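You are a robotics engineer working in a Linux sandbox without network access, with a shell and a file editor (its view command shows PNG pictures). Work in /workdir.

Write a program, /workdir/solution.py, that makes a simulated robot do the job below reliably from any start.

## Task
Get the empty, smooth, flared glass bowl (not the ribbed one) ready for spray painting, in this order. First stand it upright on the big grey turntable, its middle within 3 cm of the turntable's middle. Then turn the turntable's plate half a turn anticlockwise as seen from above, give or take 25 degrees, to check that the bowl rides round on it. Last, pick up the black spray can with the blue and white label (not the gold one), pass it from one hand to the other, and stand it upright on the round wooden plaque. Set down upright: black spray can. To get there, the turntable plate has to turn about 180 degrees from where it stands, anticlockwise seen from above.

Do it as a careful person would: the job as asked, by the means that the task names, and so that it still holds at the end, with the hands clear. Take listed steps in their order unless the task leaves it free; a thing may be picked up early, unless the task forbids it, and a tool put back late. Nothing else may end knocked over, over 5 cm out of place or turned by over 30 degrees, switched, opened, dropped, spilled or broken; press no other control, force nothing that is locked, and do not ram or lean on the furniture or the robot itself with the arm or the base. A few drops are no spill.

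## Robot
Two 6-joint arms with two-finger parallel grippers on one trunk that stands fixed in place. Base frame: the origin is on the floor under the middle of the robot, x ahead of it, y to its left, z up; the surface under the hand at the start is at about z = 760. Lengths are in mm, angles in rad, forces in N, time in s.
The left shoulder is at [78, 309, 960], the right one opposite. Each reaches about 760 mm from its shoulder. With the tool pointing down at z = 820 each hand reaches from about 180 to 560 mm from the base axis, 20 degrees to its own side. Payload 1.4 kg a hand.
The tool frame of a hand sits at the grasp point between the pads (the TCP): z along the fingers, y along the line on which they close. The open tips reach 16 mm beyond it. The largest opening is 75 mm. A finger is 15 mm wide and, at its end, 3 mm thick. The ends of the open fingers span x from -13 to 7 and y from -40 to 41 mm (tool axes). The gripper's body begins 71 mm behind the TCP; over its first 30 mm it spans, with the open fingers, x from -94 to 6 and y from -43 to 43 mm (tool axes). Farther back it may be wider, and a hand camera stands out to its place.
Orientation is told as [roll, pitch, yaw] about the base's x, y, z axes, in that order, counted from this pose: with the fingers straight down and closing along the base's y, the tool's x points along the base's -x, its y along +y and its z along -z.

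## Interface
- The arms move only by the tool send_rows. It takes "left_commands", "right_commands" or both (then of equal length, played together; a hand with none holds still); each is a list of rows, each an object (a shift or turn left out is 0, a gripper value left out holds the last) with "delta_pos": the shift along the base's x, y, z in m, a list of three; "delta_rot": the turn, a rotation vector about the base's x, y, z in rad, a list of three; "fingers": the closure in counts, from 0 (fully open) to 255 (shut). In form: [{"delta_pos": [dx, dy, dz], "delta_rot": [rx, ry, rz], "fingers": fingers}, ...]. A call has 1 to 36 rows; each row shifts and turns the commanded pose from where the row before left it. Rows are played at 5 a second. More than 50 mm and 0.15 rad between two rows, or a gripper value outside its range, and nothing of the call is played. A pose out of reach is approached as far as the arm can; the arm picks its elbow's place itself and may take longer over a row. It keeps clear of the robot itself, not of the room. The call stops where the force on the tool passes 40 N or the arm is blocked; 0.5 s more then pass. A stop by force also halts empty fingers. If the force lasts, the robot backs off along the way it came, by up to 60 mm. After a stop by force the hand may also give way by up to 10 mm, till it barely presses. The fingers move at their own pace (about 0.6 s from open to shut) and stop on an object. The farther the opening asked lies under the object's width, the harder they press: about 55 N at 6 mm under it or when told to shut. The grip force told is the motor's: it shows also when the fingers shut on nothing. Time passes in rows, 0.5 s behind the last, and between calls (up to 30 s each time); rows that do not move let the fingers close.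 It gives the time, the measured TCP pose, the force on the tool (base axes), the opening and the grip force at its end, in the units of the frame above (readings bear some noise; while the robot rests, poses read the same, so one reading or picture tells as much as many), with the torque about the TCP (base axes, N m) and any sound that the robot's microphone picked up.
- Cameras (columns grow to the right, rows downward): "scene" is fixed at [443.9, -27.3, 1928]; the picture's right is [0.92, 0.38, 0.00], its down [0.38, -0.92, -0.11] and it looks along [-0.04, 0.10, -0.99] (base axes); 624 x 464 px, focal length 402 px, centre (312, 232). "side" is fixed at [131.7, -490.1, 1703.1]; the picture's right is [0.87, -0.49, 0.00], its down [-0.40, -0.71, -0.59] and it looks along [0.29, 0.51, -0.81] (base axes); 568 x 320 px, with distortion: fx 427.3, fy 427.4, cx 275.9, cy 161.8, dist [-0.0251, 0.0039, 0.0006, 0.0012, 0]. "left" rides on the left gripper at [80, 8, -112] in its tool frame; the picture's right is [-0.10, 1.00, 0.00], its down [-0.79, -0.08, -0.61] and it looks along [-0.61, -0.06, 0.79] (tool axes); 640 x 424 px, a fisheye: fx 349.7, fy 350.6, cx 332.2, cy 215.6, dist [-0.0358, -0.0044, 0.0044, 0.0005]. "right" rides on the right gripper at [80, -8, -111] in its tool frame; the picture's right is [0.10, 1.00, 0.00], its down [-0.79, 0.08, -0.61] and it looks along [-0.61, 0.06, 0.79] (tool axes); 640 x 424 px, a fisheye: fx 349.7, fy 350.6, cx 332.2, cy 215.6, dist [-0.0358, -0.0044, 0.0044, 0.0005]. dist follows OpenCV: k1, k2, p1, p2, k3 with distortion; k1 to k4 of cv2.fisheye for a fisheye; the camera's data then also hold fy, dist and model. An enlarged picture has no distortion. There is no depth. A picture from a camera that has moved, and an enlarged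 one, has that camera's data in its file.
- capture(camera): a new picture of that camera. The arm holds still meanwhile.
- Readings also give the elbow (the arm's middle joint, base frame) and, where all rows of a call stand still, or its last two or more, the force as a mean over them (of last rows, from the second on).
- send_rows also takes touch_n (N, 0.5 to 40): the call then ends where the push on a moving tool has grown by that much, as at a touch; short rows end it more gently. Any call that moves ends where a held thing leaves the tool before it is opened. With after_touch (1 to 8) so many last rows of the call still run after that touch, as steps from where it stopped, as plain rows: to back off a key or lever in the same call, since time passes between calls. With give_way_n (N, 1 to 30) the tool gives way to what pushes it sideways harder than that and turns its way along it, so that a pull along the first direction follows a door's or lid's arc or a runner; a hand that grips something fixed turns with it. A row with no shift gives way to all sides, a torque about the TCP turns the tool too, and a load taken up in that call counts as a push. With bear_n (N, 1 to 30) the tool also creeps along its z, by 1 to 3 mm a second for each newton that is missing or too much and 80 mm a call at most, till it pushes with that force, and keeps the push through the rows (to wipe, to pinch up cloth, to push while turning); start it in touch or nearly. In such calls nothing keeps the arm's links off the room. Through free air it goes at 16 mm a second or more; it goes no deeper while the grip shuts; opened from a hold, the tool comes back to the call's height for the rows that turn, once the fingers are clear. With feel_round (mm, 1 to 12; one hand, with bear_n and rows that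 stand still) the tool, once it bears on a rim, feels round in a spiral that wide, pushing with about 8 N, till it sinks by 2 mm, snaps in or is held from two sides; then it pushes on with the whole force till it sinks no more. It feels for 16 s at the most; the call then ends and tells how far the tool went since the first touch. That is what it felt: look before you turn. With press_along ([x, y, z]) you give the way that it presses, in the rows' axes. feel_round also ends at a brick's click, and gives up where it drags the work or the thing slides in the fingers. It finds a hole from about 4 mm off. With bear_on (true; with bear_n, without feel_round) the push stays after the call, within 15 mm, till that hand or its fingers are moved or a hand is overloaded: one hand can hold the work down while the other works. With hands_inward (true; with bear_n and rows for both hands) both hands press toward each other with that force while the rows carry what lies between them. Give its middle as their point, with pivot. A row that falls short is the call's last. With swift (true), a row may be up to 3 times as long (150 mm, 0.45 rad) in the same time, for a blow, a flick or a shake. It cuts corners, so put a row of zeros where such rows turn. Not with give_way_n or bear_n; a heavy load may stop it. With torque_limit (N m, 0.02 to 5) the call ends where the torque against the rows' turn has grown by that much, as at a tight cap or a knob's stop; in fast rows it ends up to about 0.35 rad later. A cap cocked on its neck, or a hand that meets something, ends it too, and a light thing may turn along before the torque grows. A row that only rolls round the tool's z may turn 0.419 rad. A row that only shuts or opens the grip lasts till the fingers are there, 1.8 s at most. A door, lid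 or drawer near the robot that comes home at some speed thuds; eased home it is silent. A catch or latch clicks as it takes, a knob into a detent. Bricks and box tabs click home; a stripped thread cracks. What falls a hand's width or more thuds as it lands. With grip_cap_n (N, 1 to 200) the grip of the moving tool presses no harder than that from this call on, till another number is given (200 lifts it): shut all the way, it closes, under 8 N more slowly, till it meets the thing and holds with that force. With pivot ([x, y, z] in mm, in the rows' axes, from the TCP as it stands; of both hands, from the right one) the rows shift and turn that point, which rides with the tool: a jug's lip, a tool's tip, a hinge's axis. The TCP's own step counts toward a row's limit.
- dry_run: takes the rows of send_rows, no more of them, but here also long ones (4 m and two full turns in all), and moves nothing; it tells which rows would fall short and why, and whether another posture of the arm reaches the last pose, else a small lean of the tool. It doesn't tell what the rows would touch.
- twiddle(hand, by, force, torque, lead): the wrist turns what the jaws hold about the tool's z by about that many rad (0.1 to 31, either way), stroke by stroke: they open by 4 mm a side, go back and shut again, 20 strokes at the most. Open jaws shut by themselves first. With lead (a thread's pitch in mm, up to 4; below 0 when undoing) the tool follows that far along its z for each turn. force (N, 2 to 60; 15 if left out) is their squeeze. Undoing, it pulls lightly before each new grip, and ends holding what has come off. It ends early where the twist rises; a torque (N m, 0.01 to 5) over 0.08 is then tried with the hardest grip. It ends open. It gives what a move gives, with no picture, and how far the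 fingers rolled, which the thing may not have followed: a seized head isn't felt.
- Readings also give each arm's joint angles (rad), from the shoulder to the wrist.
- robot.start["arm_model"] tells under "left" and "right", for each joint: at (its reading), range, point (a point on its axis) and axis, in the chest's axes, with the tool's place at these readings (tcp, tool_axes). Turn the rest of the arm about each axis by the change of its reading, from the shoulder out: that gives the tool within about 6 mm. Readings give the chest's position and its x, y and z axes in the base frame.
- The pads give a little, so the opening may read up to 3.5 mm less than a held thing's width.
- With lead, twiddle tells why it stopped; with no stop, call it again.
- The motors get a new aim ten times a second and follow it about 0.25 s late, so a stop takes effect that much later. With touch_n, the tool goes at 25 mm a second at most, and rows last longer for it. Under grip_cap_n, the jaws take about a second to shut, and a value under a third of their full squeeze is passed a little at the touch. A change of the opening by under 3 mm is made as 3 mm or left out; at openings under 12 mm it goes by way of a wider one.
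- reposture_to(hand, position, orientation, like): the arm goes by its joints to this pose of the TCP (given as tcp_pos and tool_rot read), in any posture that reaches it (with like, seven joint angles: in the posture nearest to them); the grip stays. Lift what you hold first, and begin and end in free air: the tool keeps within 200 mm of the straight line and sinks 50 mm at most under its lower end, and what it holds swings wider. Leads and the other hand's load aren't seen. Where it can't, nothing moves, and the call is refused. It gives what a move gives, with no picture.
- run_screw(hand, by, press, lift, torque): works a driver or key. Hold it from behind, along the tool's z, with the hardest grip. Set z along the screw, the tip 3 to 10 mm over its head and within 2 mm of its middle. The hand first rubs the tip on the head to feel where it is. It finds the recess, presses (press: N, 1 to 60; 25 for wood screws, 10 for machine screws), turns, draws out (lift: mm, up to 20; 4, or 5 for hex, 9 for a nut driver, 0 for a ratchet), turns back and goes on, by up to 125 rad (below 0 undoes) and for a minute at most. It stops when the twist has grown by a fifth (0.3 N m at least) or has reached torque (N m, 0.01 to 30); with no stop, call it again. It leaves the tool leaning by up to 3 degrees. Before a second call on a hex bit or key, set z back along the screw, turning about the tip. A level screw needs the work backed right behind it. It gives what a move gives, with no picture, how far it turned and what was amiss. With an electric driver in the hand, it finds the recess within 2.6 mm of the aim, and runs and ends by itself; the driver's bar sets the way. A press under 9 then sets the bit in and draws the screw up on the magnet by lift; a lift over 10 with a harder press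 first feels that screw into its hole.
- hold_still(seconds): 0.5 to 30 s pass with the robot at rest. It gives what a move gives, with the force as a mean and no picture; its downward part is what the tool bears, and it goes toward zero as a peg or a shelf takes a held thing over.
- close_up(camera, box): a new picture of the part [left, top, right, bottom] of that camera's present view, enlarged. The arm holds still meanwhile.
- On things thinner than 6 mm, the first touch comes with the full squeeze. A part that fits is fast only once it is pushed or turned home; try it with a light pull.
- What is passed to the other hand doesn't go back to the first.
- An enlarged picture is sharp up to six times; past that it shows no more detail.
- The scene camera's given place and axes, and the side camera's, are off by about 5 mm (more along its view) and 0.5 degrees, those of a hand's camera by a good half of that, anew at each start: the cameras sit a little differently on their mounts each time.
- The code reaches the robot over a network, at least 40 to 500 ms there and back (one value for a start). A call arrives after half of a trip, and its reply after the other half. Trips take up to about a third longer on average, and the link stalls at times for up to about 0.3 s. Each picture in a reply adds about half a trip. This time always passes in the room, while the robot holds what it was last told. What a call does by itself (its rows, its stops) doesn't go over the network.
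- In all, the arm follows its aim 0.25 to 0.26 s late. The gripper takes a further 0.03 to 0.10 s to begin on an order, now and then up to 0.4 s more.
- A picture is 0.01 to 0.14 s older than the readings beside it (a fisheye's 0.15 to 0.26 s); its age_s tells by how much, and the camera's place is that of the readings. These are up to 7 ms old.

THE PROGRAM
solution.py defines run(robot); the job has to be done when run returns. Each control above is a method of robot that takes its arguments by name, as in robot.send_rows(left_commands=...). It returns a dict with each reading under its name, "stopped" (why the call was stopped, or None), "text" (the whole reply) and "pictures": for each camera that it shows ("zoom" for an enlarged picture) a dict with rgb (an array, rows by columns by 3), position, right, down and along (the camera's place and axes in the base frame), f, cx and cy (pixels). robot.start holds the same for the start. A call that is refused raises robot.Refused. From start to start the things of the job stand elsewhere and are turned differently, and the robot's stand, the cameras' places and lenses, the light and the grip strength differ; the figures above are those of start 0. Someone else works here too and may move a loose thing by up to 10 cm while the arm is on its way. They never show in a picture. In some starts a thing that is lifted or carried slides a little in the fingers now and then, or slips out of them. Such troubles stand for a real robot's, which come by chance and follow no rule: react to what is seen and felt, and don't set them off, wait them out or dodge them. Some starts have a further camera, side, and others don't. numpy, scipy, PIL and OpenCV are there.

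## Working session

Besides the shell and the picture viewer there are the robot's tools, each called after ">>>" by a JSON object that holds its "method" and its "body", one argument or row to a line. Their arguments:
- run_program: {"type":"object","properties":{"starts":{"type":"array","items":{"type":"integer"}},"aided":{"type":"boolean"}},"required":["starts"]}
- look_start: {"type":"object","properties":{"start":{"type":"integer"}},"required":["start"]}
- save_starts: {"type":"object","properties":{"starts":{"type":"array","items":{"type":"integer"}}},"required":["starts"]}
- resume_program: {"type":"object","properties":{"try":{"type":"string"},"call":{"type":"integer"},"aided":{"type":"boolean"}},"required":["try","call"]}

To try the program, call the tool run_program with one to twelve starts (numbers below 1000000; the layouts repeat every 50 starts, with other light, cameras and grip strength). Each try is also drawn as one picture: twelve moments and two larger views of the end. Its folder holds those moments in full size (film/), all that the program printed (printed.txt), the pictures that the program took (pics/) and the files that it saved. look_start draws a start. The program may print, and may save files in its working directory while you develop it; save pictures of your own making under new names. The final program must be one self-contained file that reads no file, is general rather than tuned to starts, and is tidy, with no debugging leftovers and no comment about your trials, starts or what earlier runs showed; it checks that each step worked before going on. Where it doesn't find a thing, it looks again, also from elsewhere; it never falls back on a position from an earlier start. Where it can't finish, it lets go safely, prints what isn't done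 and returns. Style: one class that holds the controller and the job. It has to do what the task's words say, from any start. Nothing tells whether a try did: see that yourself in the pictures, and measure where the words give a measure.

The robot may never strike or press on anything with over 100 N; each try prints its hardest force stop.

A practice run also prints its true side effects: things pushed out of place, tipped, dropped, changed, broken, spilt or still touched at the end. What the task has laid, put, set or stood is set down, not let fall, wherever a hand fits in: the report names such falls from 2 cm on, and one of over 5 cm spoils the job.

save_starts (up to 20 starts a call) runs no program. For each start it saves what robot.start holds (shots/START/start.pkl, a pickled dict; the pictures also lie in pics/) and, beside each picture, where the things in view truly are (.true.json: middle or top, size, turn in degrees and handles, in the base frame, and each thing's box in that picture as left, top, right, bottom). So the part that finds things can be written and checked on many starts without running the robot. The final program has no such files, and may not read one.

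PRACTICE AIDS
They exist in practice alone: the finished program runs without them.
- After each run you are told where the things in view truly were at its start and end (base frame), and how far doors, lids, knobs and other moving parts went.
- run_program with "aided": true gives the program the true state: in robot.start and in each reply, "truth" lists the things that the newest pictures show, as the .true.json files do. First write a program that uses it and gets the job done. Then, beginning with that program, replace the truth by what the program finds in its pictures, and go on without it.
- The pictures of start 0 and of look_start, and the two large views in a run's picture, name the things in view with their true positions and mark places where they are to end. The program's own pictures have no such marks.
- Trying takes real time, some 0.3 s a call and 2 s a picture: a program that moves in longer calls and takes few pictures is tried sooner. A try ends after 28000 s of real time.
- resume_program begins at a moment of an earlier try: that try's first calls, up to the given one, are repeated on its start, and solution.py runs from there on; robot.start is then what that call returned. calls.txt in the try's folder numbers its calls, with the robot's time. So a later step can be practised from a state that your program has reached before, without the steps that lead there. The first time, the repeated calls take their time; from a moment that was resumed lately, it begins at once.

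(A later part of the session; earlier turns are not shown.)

```bash
cd /workdir; wc -l dev/src/*.py solution.py; cat dev/build.py; cat dev/src/00_head.py dev/src/10_kin.py dev/src/20_move.py
```

```text
   157 dev/src/00_head.py
   267 dev/src/10_kin.py
   125 dev/src/20_move.py
   254 dev/src/30_vision.py
   103 dev/src/40_scene.py
    76 dev/src/45_survey.py
   182 dev/src/50_plan.py
   300 dev/src/60_job.py
  1464 solution.py
  2928 total
"""python3 dev/build.py [hook.py]  -> solution.py"""
import sys,glob
src=''.join(open(f).read() for f in sorted(glob.glob('/workdir/dev/src/*.py')))
for f in sys.argv[1:]: src+='\n\n'+open(f).read()
open('/workdir/solution.py','w').write(src)
compile(src,'solution.py','exec'); print(len(src.splitlines()),'lines')
"""Stands the flared glass bowl on the turntable, turns the plate half a turn, then passes the
black spray can from hand to hand and stands it on the wooden plaque.

Lengths are in mm and angles in rad. A pose is a 4 x 4 matrix in the base frame. A thing's pose
has its origin in the middle of its foot and z along its axis.
"""
import itertools

import cv2
import numpy as np
from numpy import pi, radians
from numpy.linalg import inv, norm
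from scipy.ndimage import maximum_filter
from scipy.spatial import Delaunay
from scipy.spatial.distance import cdist
from scipy.spatial.transform import Rotation

# The robot.
SIDE = {"left": 1.0, "right": -1.0}
OTHER = {"left": "right", "right": "left"}
UPPER_ARM, FOREARM, FOREARM_BEND = 264.0, 252.2, 0.2402
WRIST, HAND, TCP_OFFSET = 73.8, 166.4, 44.1
JOINT_LOW = np.array([-2.58, -1.53, 0.42, -1.536, -1.45, -2.059])
JOINT_HIGH = np.array([2.58, 2.05, 3.05, 1.536, 1.45, 2.059])
SLAB_MIDDLE, SLAB_HALF = np.array([41.5, 0.0, 826.5]), np.array([121.5, 430.0, 33.5])
FINGERS_DOWN = np.diag([-1.0, 1.0, -1.0, 1.0])
OPEN_GAP = 75.0
LARGE_LEAD = 0.115  # a call counts as blocked if it ends with the tool turned much more than this from its command
COMPLIANCE = np.array([10.0, 10.5, 9.0, 78.0, 80.0, 70.0]) * 1e-6  # rad per N mm
FRICTION = np.array([3.0, 8.0, 5.0, 4.0, 4.0, 4.0]) * 1e-3  # the lead at which a joint starts to move

# The things.
TABLE = 760.0
PLATE_TOP, PLATE_R = 786.0, 119.0
PLAQUE_TOP, PLAQUE_R = 772.0, 60.0
BOWL_R, BOWL_H, BOWL_LEAN = 88.5, 92.5, radians(38)
RIBBED_R, RIBBED_H = 104.0, 87.0
CAN_R, CAN_H, CAN_SHOULDER, CAN_LABEL = 33.0, 227.0, 171.0, 165.0
HEAD_X, HEAD_Y = (-31.0, 19.0), 17.0
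TRIGGER = np.array([(-30, 0, 204, 9), (-35, 0, 192, 9), (-39, 0, 182, 8)], float)
FOOT_R = {"plate": 100.0, "plaque": 40.0, "bowl": 40.0, "ribbed": 50.0, "can": 15.0}
WORK = ("plate", "plaque", "bowl", "can")

# The handling.
WEIGHT = {"bowl": 4.7, "can": 5.5}
CENTRE_HEIGHT = {"bowl": 40.0, "can": 105.0}
PLAY = np.array([6.0, 2.5, 6.0, 0.03, 0.03, 0.025])  # how far a load shifts and turns in the fingers, in tool axes
PRESS = 4.0
CARRY_HEIGHT = {"bowl": 24.0, "can": 30.0}
OPENING = {"bowl": 56.0, "can": OPEN_GAP}
STANDOFF = {"bowl": 75.0, "can": 60.0}
ROUNDS = 20
STEP = 14.0
TURNS = np.arange(24) * pi / 12

UP = np.array([0.0, 0.0, 1.0])


def unit(v):
    return v / (norm(v, axis=-1, keepdims=True) + 1e-12)


def wrap(angle):
    return (angle + pi) % (2 * pi) - pi


def vec(*parts):
    return np.stack(np.broadcast_arrays(*parts), -1).astype(float)


def spaced(a, b):
    """Points from a to b, at most a step apart."""
    return np.linspace(a, b, int(norm(b - a) / STEP) + 2)


def pose(place=(0, 0, 0), turn=(0, 0, 0)):
    """Poses from places and rotation vectors."""
    place, turn = np.broadcast_arrays(np.asarray(place, float), np.asarray(turn, float))
    T = np.zeros(place.shape[:-1] + (4, 4))
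    T[..., :3, :3] = Rotation.from_rotvec(turn.reshape(-1, 3).copy()).as_matrix().reshape(T[..., :3, :3].shape)
    T[..., :3, 3], T[..., 3, 3] = place, 1
    return T


def spin(angle):
    return pose(turn=vec(0, 0, angle))


def tool(place, heading, tilt, roll):
    """A tool pose that leans from straight down toward a heading and rolls about its fingers."""
    return pose(place) @ spin(heading) @ pose(turn=vec(0, -tilt, 0)) @ FINGERS_DOWN @ spin(roll)


def carry(T, points):
    """Points given in the frames T, in the base frame."""
    return np.asarray(points, float) @ np.swapaxes(T[..., :3, :3], -1, -2) + T[..., None, :3, 3]


def nudge(T, twist):
    """T shifted by twist[:3] and turned about its own origin by twist[3:], in base axes."""
    twist = np.asarray(twist, float)
    moved = pose(turn=twist[..., 3:]) @ T
    moved[..., :3, 3] = T[..., :3, 3] + twist[..., :3]
    return moved


def between(A, B):
    """The twist that nudges A to B."""
    R = B[..., :3, :3] @ np.swapaxes(A[..., :3, :3], -1, -2)
    turn = Rotation.from_matrix(R.reshape(-1, 3, 3)).as_rotvec().reshape(R.shape[:-1])
    return np.concatenate([B[..., :3, 3] - A[..., :3, 3], turn], -1)


def raised(T, height):
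    return pose(vec(0, 0, height)) @ T


def backed(T, distance):
    return T @ pose(vec(0, 0, -distance))


def lean(T):
    return float(np.arccos(np.clip(T[2, 2], -1, 1)))


def heading_of(T):
    return np.arctan2(T[..., 1, 0], T[..., 0, 0])


def upright(place, T):
    """The pose at a place that is level and heads like T."""
    return pose(place) @ spin(heading_of(T))


class Setback(Exception):
    """A step did not go as planned: look again and start it over."""


class Job:
    """The controller and the job."""

    def __init__(self, robot):
        self.robot = robot
        self.now = robot.start
        self.rng = np.random.default_rng(0)
        self.command = {hand: self.reading(hand) for hand in SIDE}
        self.sightings = {hand: [] for hand in SIDE}
        self.mount = {}
        self.things = {}
        self.footing = np.zeros((0, 2))
        self.held = {hand: None for hand in SIDE}
        self.slab = SLAB_MIDDLE.copy()
        self.engaged = {hand: None for hand in SIDE}
        self.burden = {hand: 0.0 for hand in SIDE}
        self.overview = self.first_tick = self.giver = self.receiver = None
        self.turned = 0.0

    # ------------------------------------------------------------------ the arms

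    @staticmethod
    def chain(hand, joints):
        """The tool pose, and a point on each joint's axis with that axis."""
        yaw, shoulder, elbow, pitch, swing, roll = np.moveaxis(np.asarray(joints, float), -1, 0)
        out, across = vec(np.cos(yaw), np.sin(yaw), 0), vec(-np.sin(yaw), np.cos(yaw), 0)

        def link(angle):
            return np.sin(angle)[..., None] * out + np.cos(angle)[..., None] * UP

        base = np.array([60.0, 300 * SIDE[hand], 960.0]) + 0 * out
        at_shoulder = base + 20 * out
        at_elbow = at_shoulder + UPPER_ARM * link(shoulder)
        at_wrist = at_elbow + FOREARM * link(shoulder + elbow - FOREARM_BEND)
        ahead, hinge = link(shoulder + elbow + pitch), link(shoulder + elbow + pitch + pi / 2)
        at_hand = at_wrist + WRIST * ahead
        z = np.cos(swing)[..., None] * ahead + np.sin(swing)[..., None] * across
        x = np.cos(roll)[..., None] * hinge + np.sin(roll)[..., None] * np.cross(z, hinge)
        T = np.zeros(yaw.shape + (4, 4))
        T[..., :3, :] = np.stack([x, np.cross(z, x), z, at_hand + HAND * z + TCP_OFFSET * x], -1)
        T[..., 3, 3] = 1
        points = np.stack([base, at_shoulder, at_elbow, at_wrist, at_hand, at_hand], -2)
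        return T, points, np.stack([UP + 0 * out, across, across, across, -hinge, z], -2)

    @staticmethod
    def joints(hand, T):
        """The joint angles for tool poses; the elbow's is under its range where they are too far."""
        x, z = T[..., :3, 0], T[..., :3, 2]
        centre = T[..., :3, 3] - HAND * z - TCP_OFFSET * x - [60.0, 300 * SIDE[hand], 960.0]
        yaw = np.arctan2(centre[..., 1], centre[..., 0])
        c, s = np.cos(yaw), np.sin(yaw)
        swing = np.arcsin(np.clip(c * z[..., 1] - s * z[..., 0], -1, 1))
        total = (np.arctan2(c * z[..., 0] + s * z[..., 1], z[..., 2]) + 0.5) % (2 * pi) - 0.5
        u = norm(centre[..., :2], axis=-1) - 20 - WRIST * np.sin(total)
        v = centre[..., 2] - WRIST * np.cos(total)
        cosine = (u * u + v * v - UPPER_ARM ** 2 - FOREARM ** 2) / (2 * UPPER_ARM * FOREARM)
        bend = np.arccos(np.clip(cosine, -1, 1))
        shoulder = np.arctan2(u, v) - np.arctan2(FOREARM * np.sin(bend), UPPER_ARM + FOREARM * np.cos(bend))
        elbow = bend + FOREARM_BEND
        hinge = vec(np.cos(total) * c, np.cos(total) * s, -np.sin(total))
        roll = np.arctan2((x * np.cross(z, hinge)).sum(-1), (x * hinge).sum(-1))
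        return vec(yaw, shoulder, elbow, total - shoulder - elbow, swing, roll)

    def reading(self, hand):
        turn = Rotation.from_euler("xyz", self.now[hand + "_tool_rot"]).as_rotvec()
        return pose(self.now[hand + "_tcp_pos"], turn) @ FINGERS_DOWN

    def gap(self, hand):
        return self.now[hand + "_grip_width"]

    def grips(self, hand):
        return self.now[hand + "_gripper_force"] > 5 and self.gap(hand) > 1

    def error_basis(self, hand, joints):
        """How joint offsets and a shift of the scene's frame, one sigma each, move the tool."""
        T, points, axes = self.chain(hand, joints)
        by_joint = np.concatenate([np.cross(axes, T[..., None, :3, 3] - points), axes], -1)
        by_joint = np.swapaxes(by_joint, -1, -2) * radians([1.0, 2.5, 3.0, 4.0, 2.0, 2.5])
        by_frame = np.broadcast_to(np.eye(6)[:, :3] * [9, 9, 4], by_joint.shape[:-1] + (3,))
        return np.concatenate([by_joint, by_frame], -1)

    def error(self, hand, read, with_spread=False):
        """The twist from tool poses as read to the true ones: a Gaussian process over the sightings."""
        joints = self.joints(hand, read).reshape(-1, 6)

        def covariance(a, b):
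            shared = np.einsum("aik,bjk->aibj", self.error_basis(hand, a), self.error_basis(hand, b))
            apart = cdist(a * [2, 2, 2, 1, 1, 0.5], b * [2, 2, 2, 1, 1, 0.5], "sqeuclidean")
            local = np.einsum("ab,ij->aibj", np.exp(-apart / 1.5), np.diag([4.0] * 3 + [0.012] * 3) ** 2)
            return (shared + local).reshape(6 * len(a), 6 * len(b))

        twist = np.zeros(joints.size)
        spread = covariance(joints, joints) if with_spread else None
        if self.sightings[hand]:
            seen, twists, noises = map(np.array, zip(*self.sightings[hand]))
            among = covariance(seen, seen)
            for i, noise in enumerate(noises):
                stale = np.diag([2.5] * 3 + [0.006] * 3) ** 2 * (i < len(noises) - 1)
                among[6 * i:6 * i + 6, 6 * i:6 * i + 6] += noise + stale
            cross = covariance(joints, seen)
            twist = cross @ np.linalg.solve(among, twists.ravel())
            if with_spread:
                spread -= cross @ np.linalg.solve(among, cross.T)
        twist = twist.reshape(read.shape[:-2] + (6,))
        return (twist, spread) if with_spread else twist

    def where(self, hand):
        """The best guess of the tool's true pose."""
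        read = self.reading(hand)
        return nudge(read, self.error(hand, read))

    def as_read(self, hand, T):
        """What the readings show when the tool truly is at T."""
        read = T
        for _ in range(2):
            read = nudge(T, -self.error(hand, read))
        return read

    # ------------------------------------------------------------------ room to move

    @staticmethod
    def gripper_balls(gap):
        """The gripper as balls (x, y, z, radius) in the tool frame."""
        finger = np.array([(0, 1.5, 12, 5), (-3, 3, 3, 7), (-1, 5, -9, 7), (-14, 5, -8, 7), (-3, 9, -24, 10),
                           (-18, 9, -22, 10), (-32, 9, -24, 9), (-6, 15, -43, 14), (-28, 15, -42, 14),
                           (-52, 14, -46, 13), (-6, 17, -58, 14), (-32, 17, -58, 14), (-58, 15, -60, 14),
                           (-84, 13, -60, 14)]) + [0, gap / 2, 0, 0]
        palm = [(x, y, -76, 15) for x in (-8, -32, -56, -84) for y in (-33, -11, 11, 33)]
        body = [(-84, 0, -98, 18)] + [(-44, 0, z, 32) for z in (-105, -135, -165, -190)]
        camera = [(5, 0, -123, 10), (30, 0, -123, 10), (55, 0, -123, 12), (88, 0, -122, 22)]
        return np.vstack([finger, finger * [1, -1, 1, 1], palm, body, camera])

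    @staticmethod
    def thing_balls(name):
        """A thing that is carried, as balls in its own frame."""
        def hoop(radius, height, size, count):
            turns = np.arange(count) * 2 * pi / count
            return vec(radius * np.cos(turns), radius * np.sin(turns), height, size)

        if name == "can":
            return np.vstack([vec(0, 0, [33, 60, 90, 120, 150, 171, 200], CAN_R), hoop(24, 9, 9, 8)])
        return np.vstack([hoop(28, 12, 12, 8), hoop(45, 55, 22, 10), hoop(73, 80, 20, 12)])

    def balls(self, hand, T, gap=OPEN_GAP, load=None):
        """Middles and radii of the balls that cover an arm at the tool poses T, with its load."""
        _, points, axes = self.chain(hand, self.joints(hand, T))
        shoulder, elbow, wrist, centre = (points[..., i, :] for i in (1, 2, 3, 4))
        above = np.cross(wrist - elbow, axes[..., 2, :]) / FOREARM
        arm = [(centre + 62 * axes[..., 4, :], 44), ((centre + wrist) / 2 + 30 * axes[..., 4, :], 42), (wrist, 46)]
        arm += [(elbow + t * (wrist - elbow) + k * above, r) for t, k, r in
                ((0, 0, 48), (0.1, 35, 46), (0.3, 40, 38), (0.48, 32, 36), (0.66, 22, 36), (0.84, 10, 38))]
        arm += [(shoulder + t * (elbow - shoulder), 38) for t in (0.15, 0.35, 0.55, 0.75)]
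        local = self.gripper_balls(gap)
        if load:
            thing = self.thing_balls(load[0])
            local = np.vstack([local, np.c_[carry(load[1], thing[:, :3]), thing[:, 3]]])
        middles = np.concatenate([carry(T, local[:, :3]), np.stack([p for p, _ in arm], -2)], -2)
        return middles, np.r_[local[:, 3], [r for _, r in arm]]

    def arm_balls(self, hand):
        """The balls that cover an arm and its load where they are now."""
        return self.balls(hand, self.where(hand), self.gap(hand), self.held[hand])

    def posts(self, ignore=()):
        """What stands on the table, as upright cylinders (x, y, radius, bottom, top)."""
        shapes = {"plate": [(PLATE_R + 1, -26, 0)], "plaque": [(PLAQUE_R, 0, 12)],
                  "bowl": [(52, 0, 32), (68, 32, 62), (80, 62, 80), (91, 80, 94)],
                  "ribbed": [(85, 0, 40), (RIBBED_R + 4, 40, 90)], "can": [(CAN_R, 0, CAN_H)]}
        posts = []
        carried = [load[0] for load in self.held.values() if load]
        for name, T in self.things.items():
            if name in ignore or name in carried:
                continue
            if name == "can" and lean(T) > 0.5:
                posts += [(x, y, CAN_R + 3, TABLE, z + CAN_R) for x, y, z in carry(T, self.thing_balls(name)[:7, :3])]
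            else:
                posts += [(T[0, 3], T[1, 3], r, T[2, 3] + low, T[2, 3] + high) for r, low, high in shapes[name]]
        return posts

    def clearance(self, middles, radii, ignore=()):
        """How far balls are from the table, the robot's stand and the things on the table."""
        x, y, z = np.moveaxis(middles, -1, 0)
        apart = np.minimum(norm(np.maximum(np.abs(middles - self.slab) - SLAB_HALF, 0), axis=-1), np.hypot(x, y) - 50)
        if "table" not in ignore:
            apart = np.minimum(apart, z - TABLE)
        for px, py, r, low, high in self.posts(ignore):
            out, over = np.hypot(x - px, y - py) - r, np.maximum(z - high, low - z)
            apart = np.minimum(apart, np.hypot(np.maximum(out, 0), np.maximum(over, 0)))
        return (apart - radii).min(-1)

    def leeway(self, hand, T):
        """How far tool poses are from the ends of the arm's joints and of its reach, roughly in mm."""
        joints = self.joints(hand, T)
        stretch = (UPPER_ARM + FOREARM) * (0.996 - np.cos((joints[..., 2] - FOREARM_BEND) / 2))
        return np.minimum(200 * np.minimum(joints - JOINT_LOW, JOINT_HIGH - joints).min(-1), stretch)

    def room(self, hand, T, gap=OPEN_GAP, load=None, ignore=(), other=None):
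        """The room (mm) that tool poses leave to obstacles, the joints' ends and the other arm's balls."""
        flat = T.reshape(-1, 4, 4)
        room = np.full(len(flat), -50.0)
        solved = norm(self.chain(hand, self.joints(hand, flat))[0] - flat, axis=(1, 2)) < 25
        within = np.flatnonzero(solved & (self.leeway(hand, flat) > -30))
        theirs, sizes = other or self.arm_balls(OTHER[hand])
        for near in np.array_split(within, len(within) // 1000 + 1)[:len(within)]:
            middles, radii = self.balls(hand, flat[near], gap, load)
            camera = len(self.gripper_balls(gap)) - 1
            own = norm(middles[:, -7:] - middles[:, camera, None], axis=-1) - radii[-7:] - radii[camera]
            rooms = [self.leeway(hand, self.as_read(hand, flat[near])), self.clearance(middles, radii, ignore),
                     own.min(-1)]
            if "arm" not in ignore:
                apart = (cdist(middles.reshape(-1, 3), theirs) - sizes).min(-1).reshape(len(middles), -1)
                rooms.append((apart - radii).min(-1))
            room[near] = np.min(rooms, 0)
        return room.reshape(T.shape[:-2])

    def route(self, hand, ends, poses_of, scale, bounds, want, **room):
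        """Tool poses along a clear way between two parameter vectors, or None."""
        ends, bounds = np.array(ends) * scale, np.array(bounds) * scale
        at_ends = self.room(hand, poses_of(ends / scale), **room)
        for share, rounds in ((1, 30), (0.6, 90)):
            def clear(points):
                away = norm(points[..., None, :] - ends, axis=-1)
                need = np.minimum((at_ends - 3 + 0.2 * share * away).min(-1), share * want)
                return self.room(hand, poses_of(points / scale), **room) >= need

            way = ends if clear(spaced(*ends)).all() else self.grow_way(ends, bounds, clear, rounds)
            if way is not None:
                return poses_of(self.shortened(self.shortened(way[::-1], clear)[::-1], clear) / scale)
        return None

    def grow_way(self, ends, bounds, clear, rounds):
        """Grows a tree of clear steps from each end till they meet. Returns the points on the way, or None."""
        trees = [[end[None]] for end in ends]
        for turn in range(rounds):
            ours, theirs = trees[turn % 2], trees[1 - turn % 2]
            tips, far = (np.array([branch[-1] for branch in tree]) for tree in (ours, theirs))
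            sought = np.r_[self.rng.choice(np.argsort(cdist(far, tips).min(1))[:8], 2), self.rng.choice(len(far), 3)]
            scatter = self.rng.normal(size=(15, len(ends[0]))) * self.rng.choice([25, 70, 200], (15, 1))
            aims = np.vstack([far[sought], np.clip(self.rng.choice(tips, 15) + scatter, *bounds)])
            nearest = cdist(aims, tips).argmin(1)
            legs = aims - tips[nearest]
            shares = np.minimum(STEP * np.arange(1, 13) / (norm(legs, axis=1, keepdims=True) + 1e-6), 1)
            points = tips[nearest, None] + shares[..., None] * legs[:, None]
            for i, count in enumerate(clear(points).cumprod(1).sum(1)):
                if count:
                    ours.append(np.vstack([ours[nearest[i]], points[i, :min(count, (shares[i] < 1).sum() + 1)]]))
                    if i < len(sought) and shares[i, count - 1] == 1:
                        return np.vstack([ours[-1], theirs[sought[i]][::-1]])[::1 - 2 * (turn % 2)]
        return None

    @staticmethod
    def shortened(way, clear):
        """A way with its detours cut by clear straight legs."""
        legs, i = [way[:1]], 0
        while i < len(way) - 1:
            for j in np.unique(np.linspace(i + 1, len(way) - 1, 10).astype(int))[::-1]:
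                if j == i + 1 or clear(spaced(way[i], way[j])).all():
                    legs.append(spaced(way[i], way[j])[1:])
                    i = j
                    break
        return np.vstack(legs)

    def free_route(self, hand, goal, want=28, **room):
        """A way for an empty hand from where it is to a tool pose, laid out in the joints' space."""
        ends = [self.joints(hand, T) for T in (self.where(hand), goal)]
        return self.route(hand, ends, lambda joints: self.chain(hand, joints)[0],
                          np.array([450.0, 450, 350, 220, 200, 110]), (JOINT_LOW, JOINT_HIGH), want, **room)

    def level_route(self, hand, load, start, goal, want=20, **room):
        """A way between two tool poses, low if possible, that only shifts the load and turns it about the vertical."""
        first, last = start @ load[1], goal @ load[1]
        turn = wrap(heading_of(last) - heading_of(first))
        angles = (turn, turn - np.copysign(2 * pi, turn)) if abs(turn) > 1.8 else (turn,)
        low, high = sorted((first[2, 3], last[2, 3]))

        def poses_of(q):
            return pose(q[..., :3]) @ spin(q[..., 3]) @ pose(-first[:3, 3]) @ start

        for headroom, angle in itertools.product((10, 200), angles):
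            ends = np.r_[first[:3, 3], 0], np.r_[last[:3, 3], angle]
            bounds = [150, -800, low, -7], [900, 800, high + headroom, 7]
            way = self.route(hand, ends, poses_of, np.array([1.0, 1, 2.5, 170]), bounds, want, load=load, **room)
            if way is not None:
                return way
        return None


    # ------------------------------------------------------------------ moving

    def send(self, hand, targets, fingers=None):
        """Plays commanded poses as rows; a call that ends early or a load that is lost is a setback."""
        rows, poses = [], [self.command[hand]]
        for target in targets:
            step = between(poses[-1], target)
            count = int(max(norm(step[:3]) / 45, norm(step[3:]) / 0.14)) + 1
            rows += [{"delta_pos": (step[:3] / count / 1000).tolist(), "delta_rot": (step[3:] / count).tolist()}] * count
            poses += list(nudge(poses[-1], np.linspace(0, 1, count + 1)[1:, None] * step))
        if fingers is not None:
            rows[0] = {**rows[0], "fingers": fingers}
        for first in range(0, len(rows), 36):
            try:
                self.now = self.robot.send_rows(**{hand + "_commands": rows[first:first + 36]})
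            except self.robot.Refused as refusal:
                raise Setback(f"a move was refused: {refusal}") from None
            if self.now["stopped"]:
                self.command[hand], self.burden[hand] = self.reading(hand), 0.0
                raise Setback(f"the {hand} arm was stopped: {self.now['stopped']}")
            self.command[hand] = poses[min(first + 36, len(rows))]
            for holder, load in self.held.items():
                if load and not self.grips(holder):
                    raise Setback(f"the {load[0]} has slipped out of the {holder} hand")

    def sag(self, hand, joints, burden):
        """The lead that the soft joints need to bear so many N of load, or below 0 to press the tips down."""
        T, points, axes = self.chain(hand, joints)
        load = self.held[hand]
        at = carry(T @ load[1], [CENTRE_HEIGHT[load[0]] * UP]) if load else carry(T, [16 * UP])
        return COMPLIANCE * np.cross(axes, at - points)[..., 2] * np.asarray(burden)[..., None]

    def drive(self, hand, targets, burden=None):
        """Makes the readings pass through these poses, leading the joints by their sag and friction."""
        while len(targets) > 34:
            self.drive(hand, targets[:30])
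            targets = targets[30:]
        here = self.joints(hand, self.reading(hand))
        lead = self.joints(hand, self.command[hand]) - here - self.sag(hand, here, self.burden[hand])
        friction = np.clip(lead, -FRICTION, FRICTION)
        burdens = np.linspace(self.burden[hand], self.burden[hand] if burden is None else burden, len(targets) + 1)
        joints = self.joints(hand, targets)
        steps = np.diff(joints, axis=0, prepend=here[None])
        unexplained = (lead - friction) * np.exp(-np.cumsum(norm(steps, axis=1)) / 0.8)[:, None]
        sags = self.sag(hand, joints, burdens[1:])
        commands = joints + sags + unexplained
        for command, step in zip(commands, steps):
            friction = np.clip(friction + 6 * step, -FRICTION, FRICTION)
            command += friction
        if norm(between(targets[-1], self.chain(hand, commands[-1])[0])[3:]) > LARGE_LEAD:
            resting_on_friction = commands[-1] - friction - 0.6 * FRICTION * np.sign(sags[-1])
            commands = np.vstack([commands, commands[-1], resting_on_friction])
        self.burden[hand] = burdens[-1]
        self.send(hand, self.chain(hand, np.clip(commands, JOINT_LOW - 0.04 * (JOINT_LOW > 0), JOINT_HIGH))[0])

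    @staticmethod
    def paced(way, speed):
        """The poses of a way, spaced evenly at so many mm a row, with a soft start and end."""
        steps = between(way[:-1], way[1:])
        size = np.maximum(norm(steps[:, :3], axis=-1), 280 * norm(steps[:, 3:], axis=-1)) + 1e-6
        along = np.r_[0, np.cumsum(size)]
        count = int(along[-1] / speed) + 1
        shares = np.r_[0.35, 0.7, np.ones(count), 0.7, 0.45, 0.2] if count > 2 else np.ones(count)
        marks = np.cumsum(shares) / shares.sum() * along[-1]
        i = np.clip(np.searchsorted(along, marks) - 1, 0, len(size) - 1)
        return nudge(way[i], steps[i] * ((marks - along[i]) / size[i])[:, None])

    def follow(self, hand, way, speed):
        """Moves the tool along true poses that begin about where it is."""
        if way is None:
            raise Setback(f"there is no clear way for the {hand} arm")
        self.drive(hand, self.paced(self.as_read(hand, way), speed))
        if norm(between(self.where(hand), way[-1]) / ([32] * 3 + [0.2] * 3)) > 1:
            raise Setback(f"the {hand} arm is held back")

    def travel(self, hand, goal, **room):
        """Moves an empty hand round whatever is in its way."""
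        if norm(between(self.reading(hand), self.command[hand]) / ([14] * 3 + [0.06] * 3)) > 1:
            self.command[hand] = self.reading(hand)
        self.follow(hand, self.free_route(hand, goal, gap=self.gap(hand), **room), 32)

    def glide(self, hand, goal, speed):
        """Moves the tool straight to a true pose."""
        here = self.where(hand)
        self.follow(hand, nudge(here, np.linspace(0, 1, 8)[:, None] * between(here, goal)), speed)

    def settle(self, hand, goal, within, speed=8, tries=3):
        """Glides to a true pose, again where the tool comes to rest too far off."""
        for _ in range(tries):
            miss = between(self.where(hand), goal)
            if norm(miss[:3]) < within and norm(miss[3:]) < within / 100:
                return
            self.glide(hand, goal, speed)

    def bear(self, hand, burden):
        """Eases to another burden without moving."""
        self.drive(hand, np.repeat(self.reading(hand)[None], 5, 0), burden)

    def relax(self, hand):
        """Eases the command to where the tool is, so that it neither bears nor presses. Returns how far it sinks."""
        before, command = self.reading(hand), self.command[hand]
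        self.burden[hand] = 0.0
        self.send(hand, nudge(command, np.linspace(0.2, 1, 5)[:, None] * between(command, before)))
        return before[2, 3] - self.reading(hand)[2, 3]

    def pause(self, hand, rows, fingers=None):
        self.send(hand, np.repeat(self.command[hand][None], rows, 0), fingers)

    def set_gap(self, hand, gap):
        if gap == 0 or abs(gap - self.gap(hand)) > 3:
            self.pause(hand, 5, round(255 * (1 - gap / OPEN_GAP)))

    def rise(self, hand):
        """Lifts a hand from where it starts by leaning the whole arm back."""
        joints = self.joints(hand, self.where(hand)) - np.linspace(0, 0.35, 10)[:, None] * np.eye(6)[1]
        self.follow(hand, self.chain(hand, joints)[0], 25)

    def park(self, hand):
        """Folds an arm out to its side, clear of the table and of the scene camera's view."""
        goal = self.chain(hand, [1.25 * SIDE[hand], -0.35, 1.65, 1.25, 0, 0])[0]
        if not self.things and self.where(hand)[2, 3] < TABLE + CAN_H + 60:
            self.rise(hand)
        if norm(self.where(hand)[:3, 3] - goal[:3, 3]) > 40:
            self.travel(hand, goal)
```

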